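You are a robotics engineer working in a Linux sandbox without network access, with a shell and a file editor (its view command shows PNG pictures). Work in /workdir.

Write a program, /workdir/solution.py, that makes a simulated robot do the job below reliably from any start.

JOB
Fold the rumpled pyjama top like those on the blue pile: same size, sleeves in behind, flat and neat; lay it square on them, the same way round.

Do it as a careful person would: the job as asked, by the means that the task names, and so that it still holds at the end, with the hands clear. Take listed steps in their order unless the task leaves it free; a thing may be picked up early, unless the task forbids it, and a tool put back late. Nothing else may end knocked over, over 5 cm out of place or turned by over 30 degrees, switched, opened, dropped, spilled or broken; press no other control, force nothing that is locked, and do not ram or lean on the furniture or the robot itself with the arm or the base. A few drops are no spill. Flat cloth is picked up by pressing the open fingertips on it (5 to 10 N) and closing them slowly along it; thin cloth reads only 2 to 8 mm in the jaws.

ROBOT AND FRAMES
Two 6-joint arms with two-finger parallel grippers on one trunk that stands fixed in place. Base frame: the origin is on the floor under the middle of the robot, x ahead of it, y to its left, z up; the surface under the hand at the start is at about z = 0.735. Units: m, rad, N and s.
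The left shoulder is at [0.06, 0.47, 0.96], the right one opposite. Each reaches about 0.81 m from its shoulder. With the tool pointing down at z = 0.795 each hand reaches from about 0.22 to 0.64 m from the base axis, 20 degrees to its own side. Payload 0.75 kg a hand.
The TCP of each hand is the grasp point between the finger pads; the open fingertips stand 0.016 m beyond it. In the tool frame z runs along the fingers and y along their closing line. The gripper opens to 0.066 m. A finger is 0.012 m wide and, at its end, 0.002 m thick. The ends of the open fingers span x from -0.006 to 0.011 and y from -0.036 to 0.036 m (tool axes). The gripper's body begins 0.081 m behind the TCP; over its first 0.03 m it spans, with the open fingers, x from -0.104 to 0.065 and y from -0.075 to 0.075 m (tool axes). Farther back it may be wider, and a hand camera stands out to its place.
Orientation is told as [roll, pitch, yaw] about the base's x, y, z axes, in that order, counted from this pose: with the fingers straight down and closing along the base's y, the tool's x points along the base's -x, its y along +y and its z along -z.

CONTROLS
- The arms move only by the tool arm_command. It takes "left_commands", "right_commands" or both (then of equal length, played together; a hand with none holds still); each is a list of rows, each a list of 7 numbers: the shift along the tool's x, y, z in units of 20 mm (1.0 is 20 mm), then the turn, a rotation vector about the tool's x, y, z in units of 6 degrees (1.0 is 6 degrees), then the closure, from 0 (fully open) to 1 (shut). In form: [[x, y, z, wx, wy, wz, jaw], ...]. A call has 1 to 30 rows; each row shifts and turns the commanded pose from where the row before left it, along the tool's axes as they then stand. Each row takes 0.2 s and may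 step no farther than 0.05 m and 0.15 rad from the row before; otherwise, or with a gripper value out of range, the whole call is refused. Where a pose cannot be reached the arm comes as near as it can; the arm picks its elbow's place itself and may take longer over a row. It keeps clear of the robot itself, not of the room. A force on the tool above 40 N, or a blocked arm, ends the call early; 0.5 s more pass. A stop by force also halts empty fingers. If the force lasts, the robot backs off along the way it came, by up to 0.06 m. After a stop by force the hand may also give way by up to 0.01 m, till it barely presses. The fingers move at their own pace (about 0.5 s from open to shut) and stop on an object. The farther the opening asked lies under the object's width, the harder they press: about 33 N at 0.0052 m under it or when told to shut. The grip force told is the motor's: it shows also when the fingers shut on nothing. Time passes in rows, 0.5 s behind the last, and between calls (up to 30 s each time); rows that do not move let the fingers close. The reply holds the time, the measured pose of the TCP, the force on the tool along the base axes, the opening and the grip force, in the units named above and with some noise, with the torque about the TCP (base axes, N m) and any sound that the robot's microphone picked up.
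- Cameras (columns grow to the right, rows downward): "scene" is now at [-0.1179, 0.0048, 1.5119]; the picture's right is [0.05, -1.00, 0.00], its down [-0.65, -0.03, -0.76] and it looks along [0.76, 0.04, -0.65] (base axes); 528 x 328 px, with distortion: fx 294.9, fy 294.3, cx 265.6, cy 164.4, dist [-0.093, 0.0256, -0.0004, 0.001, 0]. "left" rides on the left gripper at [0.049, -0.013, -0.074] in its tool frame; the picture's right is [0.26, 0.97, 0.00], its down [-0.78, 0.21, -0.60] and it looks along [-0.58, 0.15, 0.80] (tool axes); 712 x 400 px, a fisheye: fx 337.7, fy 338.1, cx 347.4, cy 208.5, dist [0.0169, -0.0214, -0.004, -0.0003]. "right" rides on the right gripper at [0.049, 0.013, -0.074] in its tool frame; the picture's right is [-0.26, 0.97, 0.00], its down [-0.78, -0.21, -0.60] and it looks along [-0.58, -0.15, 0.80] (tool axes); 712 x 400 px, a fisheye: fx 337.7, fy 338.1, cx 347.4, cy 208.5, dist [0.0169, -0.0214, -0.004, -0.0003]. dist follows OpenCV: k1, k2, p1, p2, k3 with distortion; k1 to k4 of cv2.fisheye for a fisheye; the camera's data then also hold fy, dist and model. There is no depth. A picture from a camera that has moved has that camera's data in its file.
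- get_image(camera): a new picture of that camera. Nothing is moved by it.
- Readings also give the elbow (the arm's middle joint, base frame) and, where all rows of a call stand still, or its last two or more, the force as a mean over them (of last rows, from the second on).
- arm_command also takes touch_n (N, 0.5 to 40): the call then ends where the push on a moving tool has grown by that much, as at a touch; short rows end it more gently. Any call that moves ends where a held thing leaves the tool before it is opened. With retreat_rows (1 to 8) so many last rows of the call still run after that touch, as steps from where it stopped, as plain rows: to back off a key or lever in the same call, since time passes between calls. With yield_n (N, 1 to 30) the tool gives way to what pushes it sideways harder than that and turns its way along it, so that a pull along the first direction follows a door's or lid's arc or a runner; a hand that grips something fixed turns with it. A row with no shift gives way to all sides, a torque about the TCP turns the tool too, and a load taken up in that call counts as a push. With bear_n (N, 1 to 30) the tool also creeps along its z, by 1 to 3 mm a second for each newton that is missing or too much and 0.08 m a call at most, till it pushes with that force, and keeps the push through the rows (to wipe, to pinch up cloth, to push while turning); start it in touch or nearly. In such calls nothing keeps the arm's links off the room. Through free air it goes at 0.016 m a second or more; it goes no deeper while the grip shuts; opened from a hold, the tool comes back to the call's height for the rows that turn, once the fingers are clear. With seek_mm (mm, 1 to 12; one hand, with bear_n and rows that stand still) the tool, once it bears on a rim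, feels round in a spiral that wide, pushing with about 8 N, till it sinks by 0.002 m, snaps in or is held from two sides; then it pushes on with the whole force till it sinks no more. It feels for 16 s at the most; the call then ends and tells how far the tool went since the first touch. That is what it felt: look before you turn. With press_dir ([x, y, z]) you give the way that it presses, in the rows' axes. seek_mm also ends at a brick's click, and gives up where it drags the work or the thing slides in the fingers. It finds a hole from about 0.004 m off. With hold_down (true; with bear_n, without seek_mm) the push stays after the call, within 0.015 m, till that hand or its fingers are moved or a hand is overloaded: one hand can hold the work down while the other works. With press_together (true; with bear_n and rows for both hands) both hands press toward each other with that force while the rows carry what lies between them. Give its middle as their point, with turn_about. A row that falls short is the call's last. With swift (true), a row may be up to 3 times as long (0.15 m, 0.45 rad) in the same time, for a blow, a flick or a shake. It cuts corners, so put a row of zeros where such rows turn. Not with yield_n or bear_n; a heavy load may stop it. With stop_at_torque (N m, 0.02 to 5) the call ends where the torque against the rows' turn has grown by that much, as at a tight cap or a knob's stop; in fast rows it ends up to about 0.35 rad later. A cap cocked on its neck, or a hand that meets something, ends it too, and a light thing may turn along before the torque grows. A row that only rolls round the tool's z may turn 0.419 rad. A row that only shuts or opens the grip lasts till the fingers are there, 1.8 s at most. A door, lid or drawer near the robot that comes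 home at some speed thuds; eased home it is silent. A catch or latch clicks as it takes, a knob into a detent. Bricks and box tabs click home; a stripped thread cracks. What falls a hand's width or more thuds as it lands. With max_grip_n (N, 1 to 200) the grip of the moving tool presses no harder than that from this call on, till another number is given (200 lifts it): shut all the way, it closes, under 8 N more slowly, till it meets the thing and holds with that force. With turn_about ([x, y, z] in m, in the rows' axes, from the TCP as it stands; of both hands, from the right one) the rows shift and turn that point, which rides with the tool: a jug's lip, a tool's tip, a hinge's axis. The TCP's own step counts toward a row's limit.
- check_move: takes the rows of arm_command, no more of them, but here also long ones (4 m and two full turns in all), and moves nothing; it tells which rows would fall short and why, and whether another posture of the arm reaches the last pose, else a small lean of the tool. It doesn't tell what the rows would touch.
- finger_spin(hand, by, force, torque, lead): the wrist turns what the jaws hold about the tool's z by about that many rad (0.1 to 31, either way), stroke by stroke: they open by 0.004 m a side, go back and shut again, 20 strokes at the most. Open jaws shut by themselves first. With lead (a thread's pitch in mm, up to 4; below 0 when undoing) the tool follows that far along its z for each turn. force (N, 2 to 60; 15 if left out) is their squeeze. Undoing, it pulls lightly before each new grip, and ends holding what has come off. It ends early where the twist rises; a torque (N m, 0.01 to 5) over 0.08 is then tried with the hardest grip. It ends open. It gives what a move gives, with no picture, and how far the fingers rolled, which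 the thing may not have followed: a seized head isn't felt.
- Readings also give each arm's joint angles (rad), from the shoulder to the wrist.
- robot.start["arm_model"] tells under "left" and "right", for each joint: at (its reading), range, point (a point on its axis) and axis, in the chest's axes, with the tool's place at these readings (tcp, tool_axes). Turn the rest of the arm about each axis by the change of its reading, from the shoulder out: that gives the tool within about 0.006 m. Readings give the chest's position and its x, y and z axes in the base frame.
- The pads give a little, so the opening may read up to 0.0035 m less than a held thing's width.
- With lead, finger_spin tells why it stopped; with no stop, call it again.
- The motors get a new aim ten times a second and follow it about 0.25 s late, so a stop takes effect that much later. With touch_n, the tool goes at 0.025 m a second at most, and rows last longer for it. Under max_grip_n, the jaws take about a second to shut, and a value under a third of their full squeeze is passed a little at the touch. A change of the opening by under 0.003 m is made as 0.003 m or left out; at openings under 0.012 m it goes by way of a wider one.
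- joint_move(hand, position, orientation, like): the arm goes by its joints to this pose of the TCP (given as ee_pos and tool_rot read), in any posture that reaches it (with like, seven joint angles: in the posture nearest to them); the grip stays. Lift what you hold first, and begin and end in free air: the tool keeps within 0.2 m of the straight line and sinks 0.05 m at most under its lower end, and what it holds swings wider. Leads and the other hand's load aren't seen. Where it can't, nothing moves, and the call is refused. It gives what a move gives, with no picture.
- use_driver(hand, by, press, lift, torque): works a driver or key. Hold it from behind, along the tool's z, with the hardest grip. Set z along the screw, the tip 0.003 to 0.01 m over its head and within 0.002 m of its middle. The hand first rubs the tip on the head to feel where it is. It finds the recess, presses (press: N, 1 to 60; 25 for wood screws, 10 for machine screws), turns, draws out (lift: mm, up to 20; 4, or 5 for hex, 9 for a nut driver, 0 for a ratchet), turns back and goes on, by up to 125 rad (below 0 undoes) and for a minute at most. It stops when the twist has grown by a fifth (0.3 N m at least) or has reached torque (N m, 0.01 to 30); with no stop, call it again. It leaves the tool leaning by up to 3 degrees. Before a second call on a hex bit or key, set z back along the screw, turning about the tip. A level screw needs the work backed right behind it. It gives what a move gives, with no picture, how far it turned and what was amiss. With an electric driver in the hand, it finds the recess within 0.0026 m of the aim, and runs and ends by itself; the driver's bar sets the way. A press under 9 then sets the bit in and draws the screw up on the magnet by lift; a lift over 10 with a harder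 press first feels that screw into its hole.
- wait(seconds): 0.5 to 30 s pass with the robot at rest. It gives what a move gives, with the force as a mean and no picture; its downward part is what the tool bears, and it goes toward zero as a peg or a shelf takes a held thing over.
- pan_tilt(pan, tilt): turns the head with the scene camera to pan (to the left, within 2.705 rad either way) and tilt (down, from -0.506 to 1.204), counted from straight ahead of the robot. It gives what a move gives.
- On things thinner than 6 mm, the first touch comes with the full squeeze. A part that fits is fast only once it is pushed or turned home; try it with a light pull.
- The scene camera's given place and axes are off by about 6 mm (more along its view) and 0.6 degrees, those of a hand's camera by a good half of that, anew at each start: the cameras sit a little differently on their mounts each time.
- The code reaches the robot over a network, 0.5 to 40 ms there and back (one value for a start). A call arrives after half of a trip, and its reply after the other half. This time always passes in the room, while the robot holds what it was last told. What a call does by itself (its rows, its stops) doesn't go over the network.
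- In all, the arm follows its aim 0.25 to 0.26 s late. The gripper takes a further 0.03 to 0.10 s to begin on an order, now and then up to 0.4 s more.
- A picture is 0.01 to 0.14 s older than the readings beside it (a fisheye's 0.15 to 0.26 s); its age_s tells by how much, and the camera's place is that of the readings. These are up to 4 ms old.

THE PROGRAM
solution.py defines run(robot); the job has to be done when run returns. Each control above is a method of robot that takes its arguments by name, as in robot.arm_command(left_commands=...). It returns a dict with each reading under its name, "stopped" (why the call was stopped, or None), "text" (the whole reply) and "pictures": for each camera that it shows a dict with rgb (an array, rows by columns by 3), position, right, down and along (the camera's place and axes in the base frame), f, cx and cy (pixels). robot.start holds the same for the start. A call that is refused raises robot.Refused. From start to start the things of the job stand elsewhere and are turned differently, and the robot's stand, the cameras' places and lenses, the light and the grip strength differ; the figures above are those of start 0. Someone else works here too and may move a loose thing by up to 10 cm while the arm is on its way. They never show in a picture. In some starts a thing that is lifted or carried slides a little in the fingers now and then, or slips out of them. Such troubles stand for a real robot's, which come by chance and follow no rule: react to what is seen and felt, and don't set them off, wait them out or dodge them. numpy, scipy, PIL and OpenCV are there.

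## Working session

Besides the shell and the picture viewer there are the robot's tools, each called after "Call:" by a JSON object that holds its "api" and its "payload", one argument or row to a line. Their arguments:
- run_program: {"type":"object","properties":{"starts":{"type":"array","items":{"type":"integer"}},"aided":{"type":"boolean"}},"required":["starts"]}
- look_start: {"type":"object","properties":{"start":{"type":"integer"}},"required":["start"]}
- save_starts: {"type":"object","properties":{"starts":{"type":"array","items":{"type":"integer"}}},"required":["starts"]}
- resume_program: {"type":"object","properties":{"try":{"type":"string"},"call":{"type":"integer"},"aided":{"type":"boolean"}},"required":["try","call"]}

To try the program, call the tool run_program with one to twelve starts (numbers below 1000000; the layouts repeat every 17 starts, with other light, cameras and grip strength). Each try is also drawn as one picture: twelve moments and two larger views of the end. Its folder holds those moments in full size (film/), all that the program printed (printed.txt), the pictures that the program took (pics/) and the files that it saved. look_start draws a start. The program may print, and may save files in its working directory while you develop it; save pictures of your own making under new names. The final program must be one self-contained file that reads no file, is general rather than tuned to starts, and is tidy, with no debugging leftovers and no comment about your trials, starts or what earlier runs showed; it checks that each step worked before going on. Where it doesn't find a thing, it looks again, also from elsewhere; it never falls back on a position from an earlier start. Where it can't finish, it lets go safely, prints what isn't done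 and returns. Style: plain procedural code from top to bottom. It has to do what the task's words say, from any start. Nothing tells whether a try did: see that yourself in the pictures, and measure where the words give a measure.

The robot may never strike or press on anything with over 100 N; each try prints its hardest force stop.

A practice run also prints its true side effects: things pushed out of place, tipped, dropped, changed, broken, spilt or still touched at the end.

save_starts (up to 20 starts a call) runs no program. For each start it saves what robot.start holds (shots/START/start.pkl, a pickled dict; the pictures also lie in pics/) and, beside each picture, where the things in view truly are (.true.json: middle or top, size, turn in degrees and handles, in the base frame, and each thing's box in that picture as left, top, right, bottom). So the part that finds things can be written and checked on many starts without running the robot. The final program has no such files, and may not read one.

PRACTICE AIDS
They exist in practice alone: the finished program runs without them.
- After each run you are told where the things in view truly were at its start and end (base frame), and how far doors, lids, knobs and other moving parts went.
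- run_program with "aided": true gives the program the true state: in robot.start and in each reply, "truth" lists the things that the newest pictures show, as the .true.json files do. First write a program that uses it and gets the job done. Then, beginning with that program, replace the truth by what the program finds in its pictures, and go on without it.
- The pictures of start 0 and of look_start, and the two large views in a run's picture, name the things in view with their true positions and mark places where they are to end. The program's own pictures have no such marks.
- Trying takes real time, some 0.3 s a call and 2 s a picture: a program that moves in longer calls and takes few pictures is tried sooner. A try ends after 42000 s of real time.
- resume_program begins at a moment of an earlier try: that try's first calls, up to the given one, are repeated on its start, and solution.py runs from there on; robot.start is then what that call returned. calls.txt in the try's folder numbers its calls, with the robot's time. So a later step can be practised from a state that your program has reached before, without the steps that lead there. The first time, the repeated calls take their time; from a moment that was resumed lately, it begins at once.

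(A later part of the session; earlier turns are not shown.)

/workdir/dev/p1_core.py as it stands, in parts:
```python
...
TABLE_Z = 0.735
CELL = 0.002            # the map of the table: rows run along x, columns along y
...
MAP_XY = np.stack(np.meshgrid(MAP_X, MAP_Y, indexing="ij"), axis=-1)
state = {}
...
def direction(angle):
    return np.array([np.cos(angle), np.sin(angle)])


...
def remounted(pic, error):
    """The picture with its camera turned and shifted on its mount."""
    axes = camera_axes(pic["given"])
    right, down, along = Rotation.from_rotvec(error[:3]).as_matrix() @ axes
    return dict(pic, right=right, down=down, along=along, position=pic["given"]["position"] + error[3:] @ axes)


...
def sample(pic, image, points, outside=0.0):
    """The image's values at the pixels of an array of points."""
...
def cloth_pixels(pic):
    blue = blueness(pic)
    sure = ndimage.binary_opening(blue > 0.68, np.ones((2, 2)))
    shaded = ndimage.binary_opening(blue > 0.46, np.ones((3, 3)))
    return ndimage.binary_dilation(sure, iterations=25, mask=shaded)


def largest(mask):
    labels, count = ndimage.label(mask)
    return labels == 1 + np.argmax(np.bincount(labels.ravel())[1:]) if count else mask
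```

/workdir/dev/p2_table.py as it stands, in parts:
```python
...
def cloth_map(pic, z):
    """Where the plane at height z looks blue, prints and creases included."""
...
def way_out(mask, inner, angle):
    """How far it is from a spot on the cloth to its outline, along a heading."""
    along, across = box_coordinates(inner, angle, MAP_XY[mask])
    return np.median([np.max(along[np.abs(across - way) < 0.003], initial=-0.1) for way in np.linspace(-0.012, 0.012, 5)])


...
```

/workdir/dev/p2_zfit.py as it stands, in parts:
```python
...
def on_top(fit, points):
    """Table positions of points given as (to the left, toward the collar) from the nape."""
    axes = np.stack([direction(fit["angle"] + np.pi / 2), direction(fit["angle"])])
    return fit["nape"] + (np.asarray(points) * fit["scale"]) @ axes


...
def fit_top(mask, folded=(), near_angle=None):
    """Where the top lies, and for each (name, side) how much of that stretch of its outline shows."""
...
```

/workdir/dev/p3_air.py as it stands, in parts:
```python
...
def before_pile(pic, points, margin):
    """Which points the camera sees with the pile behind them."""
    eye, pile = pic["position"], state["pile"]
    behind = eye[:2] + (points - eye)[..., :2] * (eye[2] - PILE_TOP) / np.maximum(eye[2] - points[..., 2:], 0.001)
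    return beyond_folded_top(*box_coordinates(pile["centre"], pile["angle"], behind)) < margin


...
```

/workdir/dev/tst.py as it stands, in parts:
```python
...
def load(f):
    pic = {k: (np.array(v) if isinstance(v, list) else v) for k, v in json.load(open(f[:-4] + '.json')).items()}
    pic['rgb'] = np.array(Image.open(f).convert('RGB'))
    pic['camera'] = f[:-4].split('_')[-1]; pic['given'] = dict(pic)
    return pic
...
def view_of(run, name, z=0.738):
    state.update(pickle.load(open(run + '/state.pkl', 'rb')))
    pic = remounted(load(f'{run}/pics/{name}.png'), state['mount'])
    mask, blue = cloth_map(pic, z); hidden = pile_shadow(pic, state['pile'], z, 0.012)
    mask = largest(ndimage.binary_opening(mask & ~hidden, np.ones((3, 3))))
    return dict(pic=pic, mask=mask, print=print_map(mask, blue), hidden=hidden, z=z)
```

```bash
cd /workdir/runs; for s in 18 19 21 24; do grep -A1 "< take_lowest" 038_start$s/log.txt | grep -v "^--" | cut -c1-190 | sed 's/  */ /g'; done | head -40
```

```text
 24.4 231 < take_lowest (left) -> 0.288
 26.1 255 #19 5 l[0.433 0.12 1.297] e[ 3. -2. -3.] F[ 10. -10. 8.] w8.7 q4=0.0 r[ 0.429 -0.123 1.3 ] e[-1. -0. -0.] F[ 2. 1. -8.] w3.2 q4=0.0
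 39.8 368 < take_lowest (right) -> 0.434
 42.6 389 #33 11 l[0.5 0.205 1.218] e[-0. -2. -2.] F[ 0. -4. -8.] w2.1 q4=0.0 r[ 0.499 -0.287 1.214] e[-1. 0. -6.] F[-0. 1. 5.] w3.4 q4=0.0
 24.6 214 < take_lowest (left) -> 0.259
 25.9 232 #19 4 l[0.434 0.107 1.292] e[ 4. -3. -8.] F[ 9. -9. 8.] w7.5 q4=0.0 r[ 0.43 -0.106 1.299] e[ 0. 4. -1.] F[ 1. 2. -6.] w3.4 q4=-0.0
 39.7 353 < take_lowest (right) -> 0.436
 42.5 376 #35 11 l[0.498 0.203 1.222] e[-2. -5. 2.] F[ 1. -3. -6.] w1.7 q4=0.0 r[ 0.501 -0.285 1.214] e[ 1. 2. -6.] F[-0. 1. 6.] w3.4 q4=0.0
 206.0 1629 < take_lowest (right) -> 0.426
 208.5 1667 #135 10 l[0.5 0.198 1.223] e[ 0. -5. 3.] F[ 1. -6. -8.] w3.4 q4=0.0 r[ 0.503 -0.273 1.21 ] e[ 3. 10. -10.] F[-0. 5. 2.] w3.7 q4=-0.0
 251.3 2010 < take_lowest (right) -> 0.428
 254.1 2037 #161 11 l[0.5 0.199 1.22 ] e[-0. -5. -0.] F[ 1. -3. -8.] w2.7 q4=0.0 r[ 0.503 -0.278 1.21 ] e[ 3. 6. -10.] F[0. 1. 2.] w4.1 q4=0.0
 295.2 2287 < take_lowest (right) -> 0.458
 297.9 2315 #190 11 l[0.503 0.202 1.227] e[ 3. -5. 7.] F[ 2. -3. -8.] w2.4 q4=-0.0 r[ 0.501 -0.282 1.211] e[ 1. 5. -9.] F[3. 3. 6.] w3.7 q4=-0.0
 26.5 242 < take_lowest (left) -> 0.195
 27.8 260 #21 4 l[0.434 0.083 1.299] e[ 4. 0. -1.] F[ 10. -12. 10.] w7.6 q4=0.0 r[ 0.425 -0.082 1.303] e[-5. 1. 3.] F[-1. 1. -9.] w2.2 q4=0.0
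 40.8 376 < take_lowest (right) -> 0.392
 43.6 401 #34 11 l[0.498 0.179 1.218] e[-2. -7. -2.] F[ 1. -4. -8.] w2.2 q4=0.0 r[ 0.5 -0.26 1.219] e[ 0. 6. -1.] F[-0. 2. 3.] w2.2 q4=0.0
 84.4 694 < take_lowest (right) -> 0.501
 87.5 739 #61 13 l[0.501 0.204 1.228] e[ 1. -4. 8.] F[ 4. -7. -1.] w1.1 q4=0.0 r[ 0.5 -0.283 1.212] e[ 0. 5. -8.] F[3. 4. 7.] w1.8 q4=0.0
 171.2 1272 < take_lowest (left) -> 0.252
 172.8 1297 #110 5 l[0.434 0.105 1.299] e[ 5. -2. -1.] F[ 10. -10. 10.] w4.0 q4=0.0 r[ 0.433 -0.102 1.302] e[3. 5. 2.] F[-1. -0. -8.] w0.7 q4=0.0
 192.5 1518 < take_lowest (right) -> 0.403
 195.4 1554 #126 12 l[0.502 0.192 1.22 ] e[ 2. 0. -0.] F[ 3. -3. 2.] w3.2 q4=0.0 r[ 0.5 -0.268 1.217] e[-0. 4. -3.] F[-1. 0. 3.] w0.7 q4=0.0
 240.2 1938 < take_lowest (right) -> 0.490
 243.1 1978 #153 12 l[0.5 0.199 1.223] e[ 0. -9. 3.] F[ 0. -3. -9.] w2.9 q4=0.0 r[ 0.501 -0.283 1.212] e[ 1. 5. -8.] F[2. 4. 8.] w2.9 q4=0.0
 307.2 2492 < take_lowest (right) -> 0.409
 310.0 2519 #203 11 l[0.498 0.188 1.225] e[-2. -6. 5.] F[ 1. -5. -8.] w2.2 q4=0.0 r[ 0.498 -0.265 1.207] e[ -2. 9. -13.] F[-0. 4. 6.] w4.0 q4=-0.0
 346.1 2707 < take_lowest (right) -> 0.487
 349.3 2724 #230 13 l[0.5 0.204 1.222] e[ 0. -4. 2.] F[ 1. -2. -8.] w1.8 q4=-0.0 r[ 0.504 -0.283 1.206] e[ 4. 5. -14.] F[-0. 3. 6.] w2.5 q4=0.0
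 26.6 228 < take_lowest (left) -> 0.244
 28.2 247 #20 5 l[0.431 0.106 1.3 ] e[1. 2. 0.] F[ 9. -10. 9.] w8.8 q4=0.0 r[ 0.426 -0.096 1.29 ] e[ -4. 8. -10.] F[ 1. 2. -6.] w1.4 q4=-0.0
 51.3 405 < take_lowest (right) -> 0.453
 54.0 430 #46 11 l[0.501 0.206 1.217] e[ 1. -1. -3.] F[ 4. -2. -7.] w1.9 q4=0.0 r[ 0.501 -0.279 1.205] e[ 1. 8. -15.] F[-0. 1. 5.] w1.4 q4=-0.0
 141.7 1164 < take_lowest (right) -> None
 146.9 1215 #114 23 l[0.243 0.5 1.039] e[3. 0. 9.] F[ 4. -2. -7.] w66.0 q4=0.0 r[0.469 0.056 0.83 ] e[ 3. 5. -5.] F[-12. -16. 1.] w3.2 q4=0.0
 175.2 1581 < take_lowest (left) -> 0.310
 177.0 1614 #136 6 l[0.428 0.131 1.292] e[-2. -1. -8.] F[ 8. -10. 8.] w7.7 q4=0.0 r[ 0.43 -0.135 1.296] e[ 1. -4. -4.] F[ 0. 1. -6.] w2.3 q4=0.0
 189.1 1729 < take_lowest (right) -> 0.478
 191.8 1757 #149 11 l[0.5 0.206 1.222] e[ 0. -2. 2.] F[ 5. -3. -2.] w1.9 q4=0.0 r[ 0.498 -0.288 1.205] e[ -2. -1. -15.] F[0. 3. 6.] w2.3 q4=0.0
```

```bash
cd /workdir/dev; COLS=5 python3 lv.py 38 18 25; awk '$1>=186 && $1<=241' ../runs/038_start25/log.txt | grep -v " pile {\| fine {" | cut -c1-230 | sed 's/  */ /g' | head -50
```

```text
(682, 1500, 3)
 187.4 1484 #106 12 l[0.24 0.501 1.023] e[ 0. 1. -7.] F[ 2. -1. -8.] w65.9 q4=0.0 r[ 0.24 -0.499 1.026] e[ 0. 1. -4.] F[ 4. -2. -7.] w65.9 q4=0.0
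 187.4 1485 #107 pic ['129_scene'] [[0.363, -0.092, 0.751], [0.37, -0.172, 0.752], [0.437, -0.117, 0.747], [0.412, -0.214, 0.74]] [0.315, -0.145, 0.737] 0.28 pile
 187.4 1485 < find_packet (<(380, 581)>, 3.139) -> {centre:[ 0.43 -0.138], angle:3.122, size:[0.235 0.173], fill:0.973}
 192.3 1488 #108 18 l[ 0.341 -0.069 0.791] e[-0. 2. -4.] F[ 3. -5. 3.] w65.9 q4=-0.1 r[ 0.335 -0.207 0.792] e[-3. -1. -3.] F[2. 2. 6.] w65.9 q4=-0.1
 192.3 1489 #109 pic ['131_left'] [[0.363, -0.092, 0.751], [0.37, -0.172, 0.752], [0.437, -0.117, 0.747], [0.412, -0.214, 0.74]] [0.315, -0.145, 0.737] 0.28
 192.3 1489 < find_again (<pic>, {pic:<pic>, mask:<(380, 581)>, print:<(380, 581)>, hidden:<(380, 581)>, z:0.743}, [ 0.344 -0.075]) -> [ 0.005 -0.002]
 192.3 1489 #110 pic ['132_right'] [[0.363, -0.092, 0.751], [0.37, -0.172, 0.752], [0.437, -0.117, 0.747], [0.412, -0.214, 0.74]] [0.315, -0.145, 0.737] 0.28
 192.3 1489 < find_again (<pic>, {pic:<pic>, mask:<(380, 581)>, print:<(380, 581)>, hidden:<(380, 581)>, z:0.743}, [ 0.342 -0.201]) -> [ 0.004 -0.009]
 193.6 1499 #111 3 l[ 0.342 -0.071 0.756] e[-3. -1. -1.] F[-7. 12. 5.] w65.9 q4=-0.1 r[ 0.339 -0.216 0.758] e[-2. 0. 0.] F[1. 2. 5.] w65.9 q4=-0.2
 196.1 1547 #112 15 l[ 0.358 -0.075 0.753] e[-17. -3. 3.] F[ 1. -1. 2.] w32.3 q4=-0.2 r[ 0.344 -0.216 0.756] e[-27. -1. 5.] F[-3. -3. 3.] w30.7 q4=-0.4 !! stopped in row 10 (right hand): the force on the tool passed 
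 201.6 1667 #113 1 l[ 0.359 -0.075 0.754] e[1. 1. 1.] F[ 5. -8. 2.] w8.0 q4=-0.2 r[ 0.345 -0.217 0.755] e[ 1. -0. -0.] F[-0. -0. 3.] w4.8 q4=-0.4
 202.8 1694 #114 1 r[ 0.346 -0.214 0.761] e[2. 2. 3.] F[ 4. 2. -9.] w14.7 q4=-0.4
 204.1 1721 #115 4 r[ 0.343 -0.212 0.762] e[2. 4. 5.] F[-6. -4. 6.] w65.9 q4=-0.2
 207.6 1798 #116 15 r[ 0.376 -0.208 0.755] e[5. 8. 5.] F[-7. -7. 12.] w6.7 q4=-1.0
 207.6 1798 < pinch ({left:{spot:[ 0.363 -0.079], yaw:1.551, lean:[ 0.198 -0.124], out:[-1. 0.02], dip:0.200, opening:0.066, cost:0.014, inner:[ 0.377 -0.076], scoop:0 -> True
 207.6 1799 #117 pic ['140_scene'] [[0.363, -0.093, 0.754], [0.38, -0.176, 0.752], [0.435, -0.113, 0.747], [0.417, -0.209, 0.744]] [0.355, -0.145, 0.763] 0.23 pile (0.394, 0.089, 0.766, 4.0) (0.406, 0.096, 0.745, 1.0)
 207.6 1800 #118 pic ['141_left'] [[0.363, -0.093, 0.754], [0.38, -0.176, 0.752], [0.435, -0.113, 0.747], [0.417, -0.209, 0.744]] [0.355, -0.145, 0.763] 0.23
 207.6 1802 #119 pic ['142_right'] [[0.363, -0.093, 0.754], [0.38, -0.176, 0.752], [0.435, -0.113, 0.747], [0.417, -0.209, 0.744]] [0.355, -0.145, 0.763] 0.23
 209.5 1838 #120 4 l[ 0.375 -0.078 0.832] e[ 1. -4. 12.] F[ 1. -3. -6.] w7.4 q4=-0.2 r[ 0.399 -0.203 0.817] e[ 5. 6. -3.] F[-1. -0. -9.] w4.8 q4=-0.1
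 210.8 1860 #121 4 l[ 0.357 -0.079 0.762] e[-0. -4. 9.] F[ 2. -5. 4.] w7.4 q4=-0.2 r[ 0.379 -0.211 0.756] e[8. 4. 1.] F[ 1. 0. 13.] w4.8 q4=-1.0
 212.9 1890 #122 7 l[ 0.294 -0.077 0.779] e[ 2. -3. 10.] F[ 9. -22. -6.] w50.2 q4=-0.2 r[ 0.309 -0.21 0.768] e[ 4. 4. -5.] F[ 6. 7. -10.] w49.6 q4=-1.0
 213.8 1891 #123 2 l[ 0.294 -0.078 0.861] e[ 3. -4. 12.] F[-2. 3. -6.] w50.2 q4=-0.2 r[ 0.311 -0.21 0.849] e[ 6. 4. -3.] F[-0. -1. -8.] w49.6 q4=-0.5
 213.8 1891 < lift_packet ({pic:<pic>, mask:<(380, 581)>, print:<(380, 581)>, hidden:<(380, 581)>, z:0.743}, {centre:[ 0.43 -0.138], angle:3.122, size:[0.235 0.173], fill:0.97 -> None
 217.7 1894 #124 16 l[0.242 0.502 1.035] e[3. 2. 5.] F[ 1. -2. -8.] w65.9 q4=0.0 r[ 0.241 -0.501 1.023] e[ 1. -1. -7.] F[ 3. 1. -8.] w65.9 q4=0.0
 217.7 1895 #125 pic ['148_scene'] [[0.358, -0.098, 0.754], [0.386, -0.177, 0.752], [0.436, -0.107, 0.748], [0.428, -0.209, 0.744]] [0.331, -0.156, 0.74] 0.27 pile
 217.7 1895 < find_packet (<(380, 581)>, 3.122) -> {centre:[ 0.443 -0.134], angle:3.349, size:[0.222 0.179], fill:0.951}
 222.7 1899 #126 19 l[ 0.341 -0.074 0.785] e[ -4. 3. -10.] F[-4. 6. 3.] w65.9 q4=-0.2 r[ 0.369 -0.221 0.79 ] e[-6. 1. -5.] F[2. 1. 5.] w65.9 q4=0.1
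 222.7 1899 #127 pic ['150_left'] [[0.358, -0.098, 0.754], [0.386, -0.177, 0.752], [0.436, -0.107, 0.748], [0.428, -0.209, 0.744]] [0.331, -0.156, 0.74] 0.27
 222.7 1899 < find_again (<pic>, {pic:<pic>, mask:<(380, 581)>, print:<(380, 581)>, hidden:<(380, 581)>, z:0.743}, [ 0.349 -0.082]) -> [ 0. -0.005]
 222.7 1900 #128 pic ['151_right'] [[0.358, -0.098, 0.754], [0.386, -0.177, 0.752], [0.436, -0.107, 0.748], [0.428, -0.209, 0.744]] [0.331, -0.156, 0.74] 0.27
 222.7 1900 < find_again (<pic>, {pic:<pic>, mask:<(380, 581)>, print:<(380, 581)>, hidden:<(380, 581)>, z:0.743}, [ 0.377 -0.217]) -> [ 0. -0.008]
 224.0 1909 #129 3 l[ 0.345 -0.082 0.761] e[ 1. -2. 4.] F[-7. 16. 4.] w65.9 q4=-0.2 r[ 0.372 -0.23 0.759] e[-1. 2. 2.] F[1. 2. 4.] w65.9 q4=0.1
 226.1 1945 #130 14 l[ 0.347 -0.086 0.753] e[-27. -9. 3.] F[-1. 3. 2.] w43.8 q4=-0.2 r[ 0.365 -0.231 0.756] e[-37. -7. 5.] F[ 0. -0. -1.] w51.2 q4=0.0 !! stopped in row 8 (right hand): the force on the tool passed it
 231.6 2041 #131 1 l[ 0.351 -0.086 0.755] e[ 4. -0. 2.] F[ 6. -11. 3.] w7.0 q4=-0.2 r[ 0.366 -0.231 0.756] e[1. 0. 0.] F[-3. -2. 1.] w3.2 q4=0.1
 232.8 2061 #132 1 r[ 0.368 -0.23 0.761] e[3. 1. 2.] F[ 5. 3. -10.] w15.4 q4=0.1
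 234.4 2081 #133 4 r[ 0.373 -0.231 0.76 ] e[1. 1. 3.] F[-3. -2. 6.] w65.6 q4=0.1
 237.7 2128 #134 14 r[ 0.405 -0.221 0.756] e[2. 3. 5.] F[-8. -6. 15.] w8.0 q4=-0.4
 237.7 2128 < pinch ({left:{spot:[ 0.355 -0.091], yaw:1.718, lean:[ 0.224 -0.149], out:[-0.989 -0.147], dip:0.200, opening:0.066, cost:0.036, inner:[ 0.382 -0.077], scoop -> True
 237.7 2129 #135 pic ['159_scene'] [[0.356, -0.102, 0.762], [0.396, -0.183, 0.758], [0.42, -0.107, 0.748], [0.431, -0.206, 0.739]] [0.356, -0.16, 0.758] 0.22 pile (0.394, 0.089, 0.766, 4.0) (0.406, 0.096, 0.745, 1.0)
 237.7 2130 #136 pic ['160_left'] [[0.356, -0.102, 0.762], [0.396, -0.183, 0.758], [0.42, -0.107, 0.748], [0.431, -0.206, 0.739]] [0.356, -0.16, 0.758] 0.22
 237.7 2131 #137 pic ['161_right'] [[0.356, -0.102, 0.762], [0.396, -0.183, 0.758], [0.42, -0.107, 0.748], [0.431, -0.206, 0.739]] [0.356, -0.16, 0.758] 0.23
 238.8 2147 #138 3 l[ 0.367 -0.086 0.83 ] e[ 2. -3. 10.] F[-1. 3. -7.] w7.0 q4=-0.2 r[ 0.425 -0.213 0.818] e[ 4. 5. -2.] F[-0. 0. -9.] w7.4 q4=0.1
 238.8 2147 #139 pic ['163_scene'] [[0.373, -0.101, 0.838], [0.421, -0.171, 0.822], [0.417, -0.103, 0.77], [0.435, -0.2, 0.777]] [0.374, -0.157, 0.831] 0.2 pile (0.394, 0.089, 0.766, 4.0) (0.406, 0.096, 0.745, 1.0)
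 238.8 2147 bare 0 896
 240.5 2168 #140 5 l[ 0.407 -0.07 0.988] e[ 0. 1. 11.] F[ 2. -4. -5.] w7.0 q4=-0.3 r[ 0.465 -0.206 0.973] e[-1. 2. -7.] F[-1. 1. -8.] w7.4 q4=0.1
 240.5 2168 < lift_packet ({pic:<pic>, mask:<(380, 581)>, print:<(380, 581)>, hidden:<(380, 581)>, z:0.743}, {centre:[ 0.443 -0.134], angle:3.349, size:[0.222 0.179], fill:0.95 -> {left:{spot:[ 0.355 -0.091], yaw:1.718, lean:[ 0.
```

View /workdir/pics/a.png

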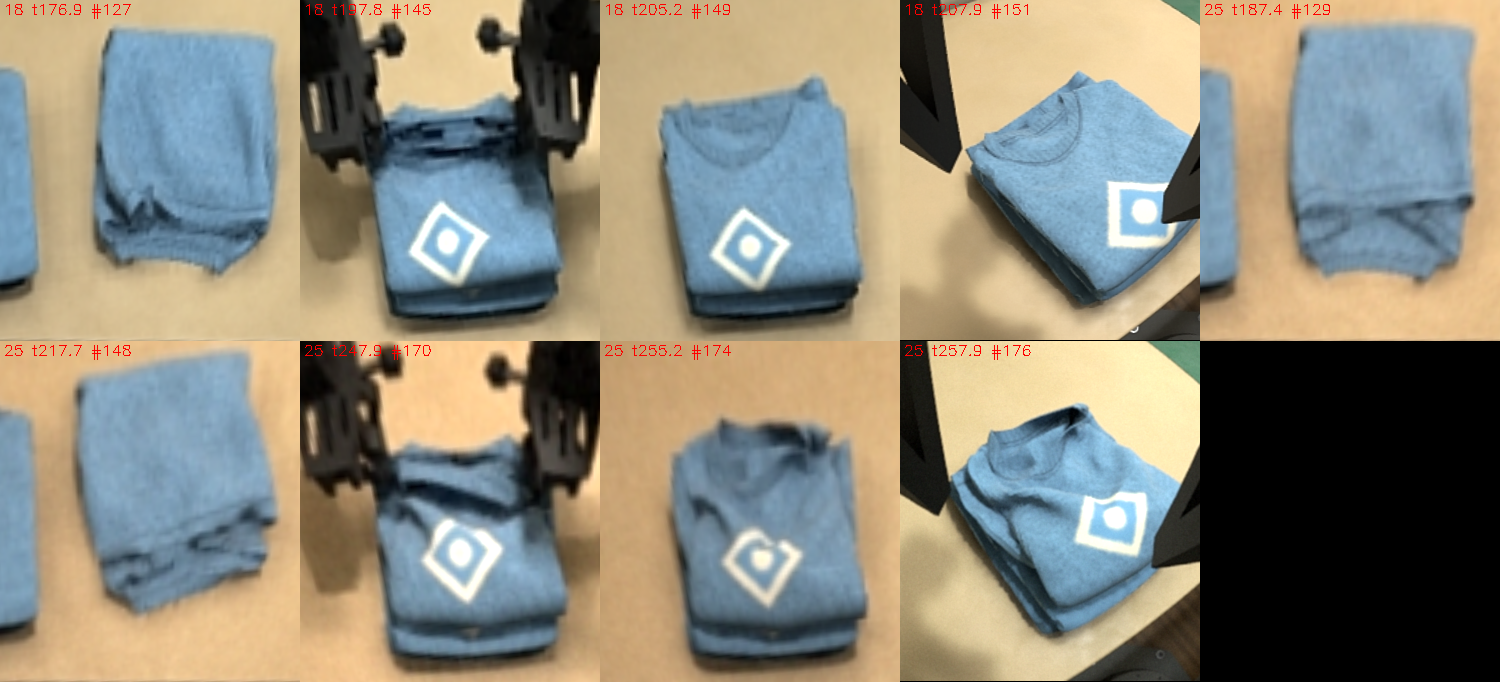

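```bash
cd /workdir/runs; grep -h "!!" 038_start25/log.txt | cut -c1-900; grep -n "11[12] \|130 " 038_start25/calls.txt | cut -c1-600 | head; for r in 037_start27 037_start30 038_start18; do grep -B2 "< pinch.*scoop\|< pinch.*dip:0.200" $r/log.txt | grep "#" | cut -c1-200| sed 's/  */ /g'; done; awk '$1>=132 && $1<=160' 038_start25/log.txt | grep -v " pile {\| fine {\| pic " | cut -c1-260 | sed 's/  */ /g'
```

```text
 142.0  1092   #83 11  l[0.444 0.16  0.749] e[-3.  0. -1.] F[-4.  4. 13.] w22.1 q4=0.1 r[0.331 0.172 0.758] e[ 6.  9. 10.] F[ -4. -17.  12.] w21.1 q4=-0.5 !! right hand out of reach, approached as far as the arm can: row 9 (row 9: joint 2 at its end (1 is at the shoulder); short by 0.0 m and 0.0 rad)
 196.1  1547   #112 15  l[ 0.358 -0.075  0.753] e[-17.  -3.   3.] F[ 1. -1.  2.] w32.3 q4=-0.2 r[ 0.344 -0.216  0.756] e[-27.  -1.   5.] F[-3. -3.  3.] w30.7 q4=-0.4 !! stopped in row 10 (right hand): the force on the tool passed its limit at 54 N (the readings are from after the stop); the commanded pose is now the measured one
 226.1  1945   #130 14  l[ 0.347 -0.086  0.753] e[-27.  -9.   3.] F[-1.  3.  2.] w43.8 q4=-0.2 r[ 0.365 -0.231  0.756] e[-37.  -7.   5.] F[ 0. -0. -1.] w51.2 q4=0.0 !! stopped in row 8 (right hand): the force on the tool passed its limit at 52 N (the readings are from after the stop); the commanded pose is now the measured one
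111:111 193.6 s arm_command
112:112 196.1 s arm_command
130:130 226.1 s arm_command
 184.3 1502 #111 4 l[ 0.351 -0.037 0.758] e[ 1. -0. 1.] F[ 2. -2. 4.] w65.8 q4=-0.1 r[ 0.355 -0.225 0.759] e[-2. 2. 1.] F[3. 3. 5.] w65.2 q4=-0.1
 188.2 1584 #112 14 l[ 0.383 -0.043 0.753] e[ 3. -6. 3.] F[-4. 5. 12.] w6.2 q4=-0.5 r[ 0.385 -0.223 0.753] e[-2. 2. 3.] F[-9. -6. 16.] w8.7 q4=-0.7
 183.7 1400 #110 3 l[ 0.35 -0.06 0.759] e[-2. -2. 2.] F[-1. 0. 4.] w65.9 q4=-0.1 r[ 0.346 -0.218 0.758] e[1. 1. 1.] F[-6. -7. 6.] w65.9 q4=-0.1
 187.0 1502 #111 14 l[ 0.382 -0.066 0.755] e[ 0. -7. 6.] F[-9. 14. 15.] w7.2 q4=-0.5 r[ 0.379 -0.209 0.755] e[3. 7. 5.] F[-8. -6. 14.] w8.0 q4=-0.8
 183.1 1442 #111 3 l[ 0.353 -0.061 0.76 ] e[-2. -2. 3.] F[ 2. -4. 8.] w65.4 q4=-0.1 r[ 0.348 -0.218 0.758] e[-1. 2. 0.] F[-1. -1. 10.] w64.7 q4=-0.2
 187.0 1518 #112 14 l[ 0.385 -0.068 0.756] e[ 1. -7. 6.] F[-6. 7. 14.] w8.5 q4=-0.4 r[ 0.38 -0.215 0.755] e[1. 3. 4.] F[-7. -7. 14.] w9.1 q4=-0.9
 132.4 1037 #77 16 l[0.24 0.5 1.034] e[ 0. -0. 4.] F[ 2. -0. -8.] w65.6 q4=0.0 r[ 0.244 -0.498 1.035] e[4. 2. 5.] F[ 5. 1. -7.] w65.9 q4=-0.0
 132.4 1039 fit 0.95 [ 0.387 -0.254] -91 [0.981 1.01 ] hem-1:1.0 hem1:0.9 nec-1:1.0 nec1:1.0 sho-1:1.0 sho1:1.0 sid-1:1.0 sid1:1.0 lane [-0.268 0.318] mount [ 0.002 0.004 -0.001 -0.002 0.001 -0.003]
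 132.4 1039 widths [0.164 0.17 0.166 0.164 0.16 ]
 137.8 1042 #79 20 l[0.455 0.161 0.793] e[ 2. 2. -3.] F[ 3. -4. 4.] w49.6 q4=0.1 r[0.319 0.15 0.789] e[-4. -2. -5.] F[2. 3. 4.] w50.9 q4=-0.5
 137.8 1043 < find_again (<pic>, {pic:<pic>, mask:<(380, 581)>, print:<(380, 581)>, hidden:<(380, 581)>, z:0.738}, [0.45 0.157]) -> [-0.004 -0.001]
 137.8 1043 < find_again (<pic>, {pic:<pic>, mask:<(380, 581)>, print:<(380, 581)>, hidden:<(380, 581)>, z:0.738}, [0.329 0.157]) -> [0.004 0.014]
 139.2 1051 #82 4 l[0.444 0.16 0.752] e[-2. 1. -1.] F[ 4. -2. 4.] w49.6 q4=0.1 r[0.326 0.166 0.758] e[0. 3. 7.] F[ -7. -22. 8.] w50.9 q4=-0.5
 142.0 1092 #83 11 l[0.444 0.16 0.749] e[-3. 0. -1.] F[-4. 4. 13.] w22.1 q4=0.1 r[0.331 0.172 0.758] e[ 6. 9. 10.] F[ -4. -17. 12.] w21.1 q4=-0.5 !! right hand out of reach, approached as far as the arm can: row 9 (row 9: joint 2 at its end (1 is at t
 147.6 1194 #84 1 l[0.444 0.158 0.75 ] e[-0. -2. 0.] F[ 4. -3. 10.] w6.7 q4=0.1 r[0.332 0.172 0.758] e[1. 0. 0.] F[ -4. -19. 12.] w3.8 q4=-0.5
 147.6 1194 < pinch ({left:{spot:[0.441 0.156], yaw:-0.016, lean:[-0.002 -0.1 ], out:[0.016 1. ], dip:0.100, opening:0.050, cost:0.000, inner:[0.45 0.132], offset:[-0 -> True
 151.1 1246 #85 15 l[0.444 0.065 0.887] e[-2. 1. -4.] F[-12. 14. -1.] w4.8 q4=0.0 r[0.345 0.08 0.875] e[ -3. 1. -14.] F[ 9. 18. -4.] w2.9 q4=-0.2
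 151.1 1247 < find_again (<pic>, {pic:<pic>, mask:<(380, 581)>, print:<(380, 581)>, hidden:<(380, 581)>, z:0.738}, [ 0.387 -0.234], [0.002 0.145], 70) -> [0.004 0.151]
 151.1 1247 drawn [0.004 0.151] {'left': array([ 0.456, -0.037]), 'right': array([ 0.342, -0.044])}
 153.4 1282 #87 8 l[ 0.455 -0.034 0.775] e[-1. 2. -2.] F[ 5. -6. 5.] w4.8 q4=0.0 r[ 0.337 -0.058 0.781] e[-3. -4. 4.] F[0. 2. 5.] w2.9 q4=0.0
 154.3 1296 #88 1 l[ 0.457 -0.037 0.778] e[ 1. -1. -0.] F[-14. 20. 3.] w4.8 q4=0.0 r[ 0.343 -0.051 0.779] e[3. 2. 3.] F[ -8. -11. 4.] w2.9 q4=0.0
 156.3 1325 #92 7 l[ 0.457 -0.104 0.798] e[ 3. -2. 2.] F[-15. 23. 3.] w49.6 q4=0.0 r[ 0.309 -0.108 0.792] e[ 1. 3. -2.] F[ 7. 11. -6.] w50.2 q4=0.0
 157.4 1325 #93 3 l[ 0.456 -0.106 0.88 ] e[ 2. -5. 4.] F[-1. 2. -5.] w49.6 q4=-0.0 r[ 0.314 -0.106 0.875] e[6. 5. 2.] F[-1. 1. -8.] w50.2 q4=0.0
 157.4 1325 < fold_hem_over ({pic:<pic>, mask:<(380, 581)>, print:<(380, 581)>, hidden:<(380, 581)>, z:0.738}, {nape:[ 0.387 -0.254], angle:-1.587, scale:[0.981 1.01 ], score:0.9 -> True
```

```bash
cd /workdir/dev; awk '$1>=104 && $1<=162' ../runs/038_start25/log.txt | grep -o "pic \['[0-9a-z_]*" | cut -c7- | tr '\n' ' '; echo; awk '$1>=100 && $1<=124' ../runs/038_start19/log.txt | grep -o "pic \['[0-9a-z_]*" | cut -c7- | tr '\n' ' '; echo;  awk '$1>=104 && $1<=150' ../runs/038_start18/log.txt | grep -o "pic \['[0-9a-z_]*" | cut -c7- | tr '\n' ' '
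```

```text
078_scene 080_left 081_right 088_scene 089_left 090_right 096_scene 098_left 099_right 106_scene 109_scene 110_left 111_right 115_scene 
080_scene 082_left 083_right 090_scene 091_left 092_right 098_scene 
078_scene 080_left 081_right 088_scene 089_left 090_right 096_scene 098_left 099_right 104_scene 107_scene 108_left 109_right 113_scene 
```

```bash
cd /workdir/dev; COLS=4 python3 two.py 38:25:96,106,109,115,110,111,131,132 38:18:96,104,107,113,108,109 38:19:90,98,91,92 38:18:89,90
```

```text
(1240, 1600, 3)
```

View /workdir/pics/a.png

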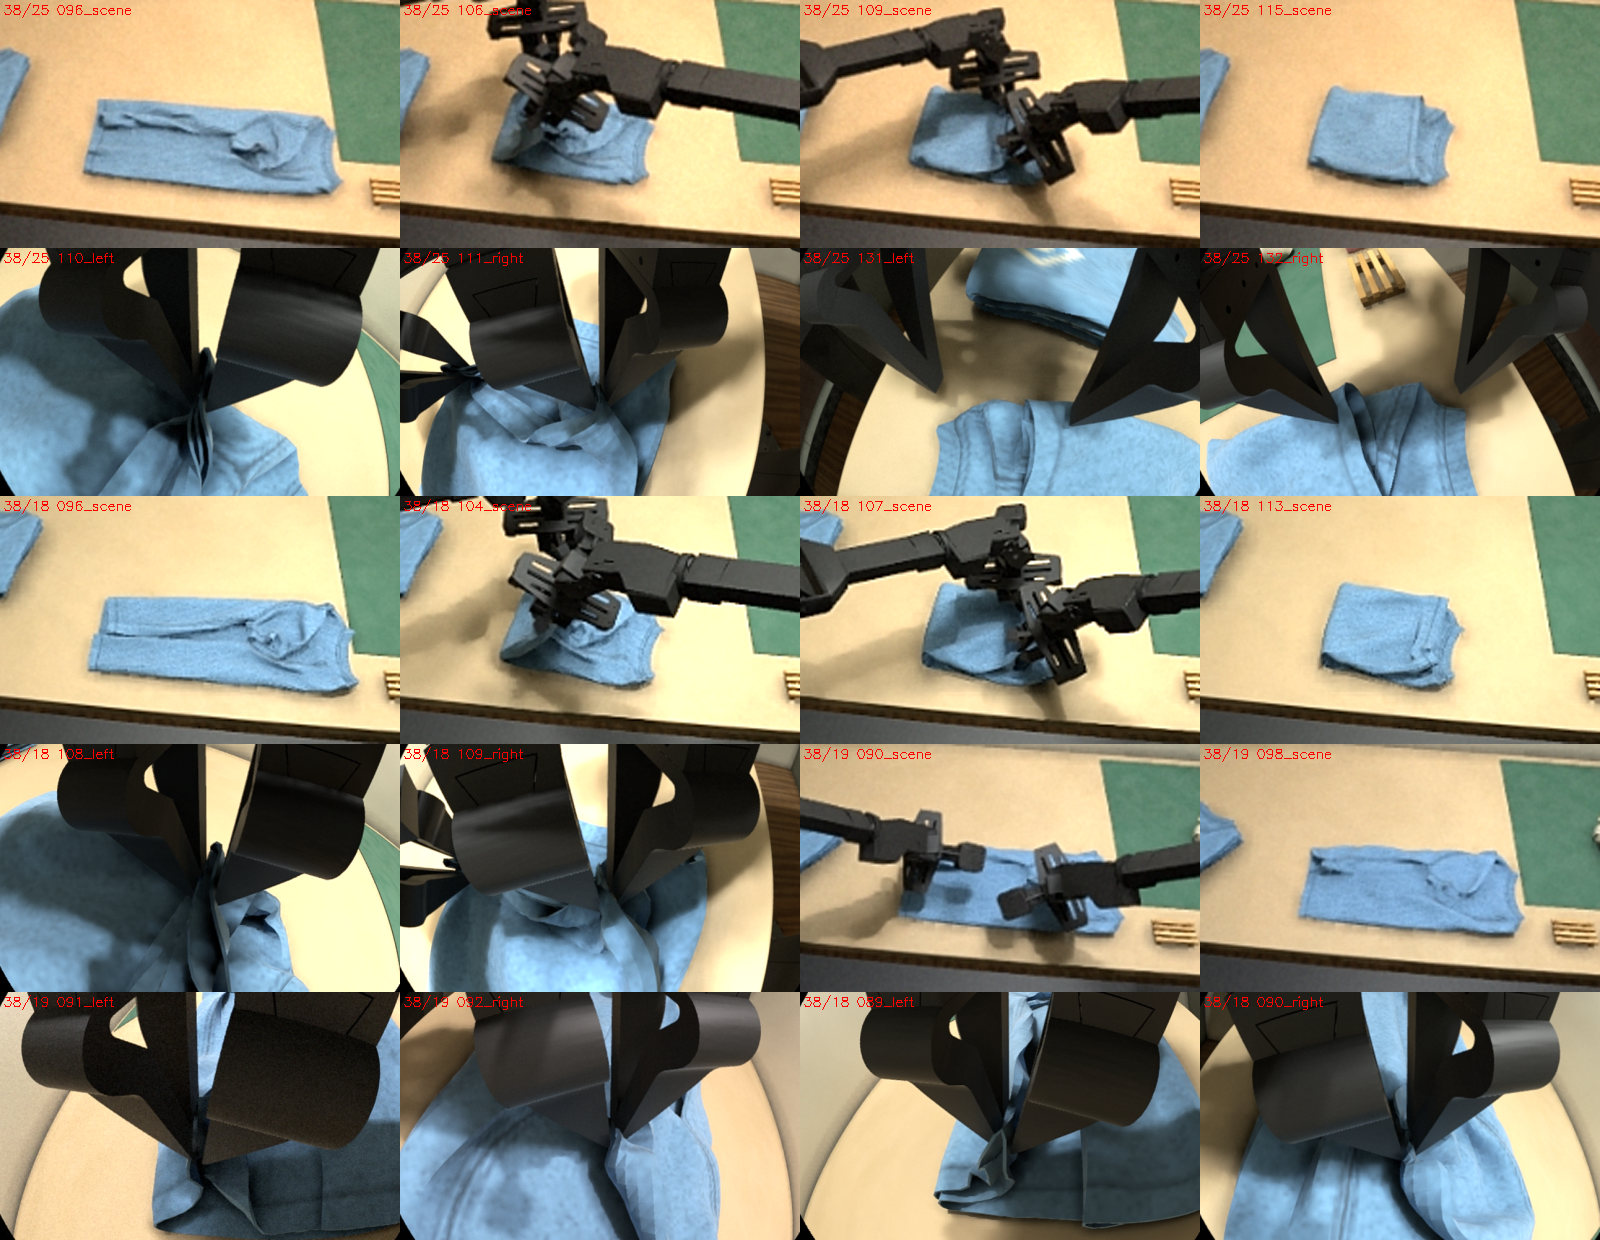

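```bash
cd /workdir/dev; cat > /tmp/t.py <<'EOF'
exec(open('/workdir/dev/tst.py').read())
def note(*a): pass
for s in (18,19,21,22,24,25):
    run=f'/workdir/runs/038_start{s}'; state.update(pickle.load(open(run+'/state.pkl','rb'))); L=open(run+'/log.txt').read().split('\n')
    for i,l in enumerate(L[:-1]):
        m=re.search(r"^ *([\d.]+).*pic \['(\w+_scene)'\](.*)",l)
        if m and ' hanging ' in L[i+1]:
            pic=remounted(load(f'{run}/pics/{m.group(2)}.png'),state['mount']); middle=np.array([0.5,-0.04,1.215])
            drop, aside = np.meshgrid(np.arange(0.0, 0.42, CELL), np.arange(-0.26, 0.26, CELL), indexing="ij")
            grid = middle + np.dstack([np.full(drop.shape, 0.02), aside, -drop])
            cloth = largest(ndimage.binary_fill_holes(sample(pic, cloth_pixels(pic), grid) > 0.5) & ~before_pile(pic, grid, 0.03))
            w=cloth.sum(axis=1)*CELL
            print(s,m.group(1),w[[40,50,60,75,90,100,110,125,140]], round(w[100]/w[55],2), round(w[110]/w[60],2))
for s,a,b,c,drawn in ((25,'096','109','115',(0.004,0.151)),(18,'096','107','113',(-0.004,0.158))):
    run=f'/workdir/runs/038_start{s}'
    v=view_of(run,a+'_scene'); fit=fit_top(v['mask'],(-1,1),-np.pi/2); end=fit['angle']+np.pi
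    Ls=way_out(v['mask'],fit['nape'],end)
    out=[]
    for n in (b,c):
        m=cloth_map(remounted(load(f'{run}/pics/{n}_scene.png'),state['mount']),TABLE_Z+0.012)[0]
        m&=np.linalg.norm(MAP_XY-(fit['nape']+drawn+0.15*direction(end)),axis=-1)<0.14
        out.append([round(way_out(m,on_top(fit,(x,0))+drawn,end),3) for x in (-0.05,0,0.05)])
    print(s,Ls,out,way_out(m,fit['nape']+drawn,fit['angle']))
EOF
python3 /tmp/t.py
```

```text
18 42.6 [0.392 0.364 0.334 0.288 0.244 0.238 0.21  0.122 0.   ] 0.68 0.63
19 42.5 [0.402 0.374 0.342 0.292 0.228 0.242 0.222 0.15  0.052] 0.67 0.65
19 208.5 [0.368 0.33  0.324 0.32  0.312 0.312 0.304 0.302 0.3  ] 0.95 0.94
19 254.1 [0.44  0.342 0.286 0.226 0.174 0.142 0.096 0.046 0.   ] 0.46 0.34
19 297.9 [0.418 0.394 0.368 0.336 0.312 0.278 0.25  0.066 0.   ] 0.73 0.68
21 43.6 [0.338 0.334 0.336 0.328 0.328 0.324 0.322 0.32  0.278] 0.98 0.96
21 87.5 [0.45  0.436 0.396 0.332 0.19  0.11  0.046 0.    0.   ] 0.26 0.12
21 195.4 [0.382 0.356 0.332 0.292 0.262 0.264 0.226 0.042 0.008] 0.77 0.68
21 243.1 [0.332 0.324 0.326 0.32  0.318 0.306 0.306 0.3   0.296] 0.94 0.94
21 310.0 [0.436 0.372 0.344 0.254 0.132 0.094 0.044 0.    0.   ] 0.26 0.13
21 349.3 [0.436 0.41  0.372 0.32  0.252 0.212 0.18  0.142 0.042] 0.54 0.48
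22 44.9 [0.378 0.348 0.316 0.28  0.258 0.238 0.194 0.09  0.   ] 0.72 0.61
22 88.8 [0.368 0.346 0.324 0.288 0.288 0.258 0.21  0.162 0.084] 0.76 0.65
22 127.8 [0.352 0.346 0.318 0.288 0.26  0.29  0.258 0.206 0.158] 0.85 0.81
22 169.4 [0.376 0.348 0.314 0.264 0.148 0.086 0.046 0.    0.   ] 0.26 0.15
22 213.7 [0.302 0.146 0.126 0.108 0.078 0.052 0.012 0.    0.   ] 0.41 0.1
22 278.3 [0.262 0.218 0.182 0.068 0.    0.    0.    0.    0.   ] 0.0 0.0
22 332.6 [0.39  0.362 0.332 0.298 0.254 0.26  0.234 0.18  0.088] 0.75 0.7
24 54.0 [0.4   0.366 0.334 0.294 0.27  0.24  0.204 0.188 0.   ] 0.69 0.61
24 191.8 [0.41  0.392 0.372 0.344 0.314 0.3   0.322 0.268 0.23 ] 0.79 0.87
24 229.0 [0.356 0.314 0.314 0.278 0.252 0.234 0.16  0.    0.   ] 0.82 0.51
25 49.9 [0.39  0.358 0.332 0.288 0.228 0.246 0.23  0.098 0.   ] 0.71 0.69
25 339.1 [0.314 0.28  0.248 0.11  0.028 0.    0.    0.    0.   ] 0.0 0.0
25 0.4268199302715723 [[np.float64(0.233), np.float64(0.228), np.float64(0.224)], [np.float64(0.233), np.float64(0.232), np.float64(0.228)]] -0.011801124043970457
18 0.415137600966821 [[np.float64(0.208), np.float64(0.207), np.float64(0.204)], [np.float64(0.21), np.float64(0.211), np.float64(0.204)]] -0.010958570716922774
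```

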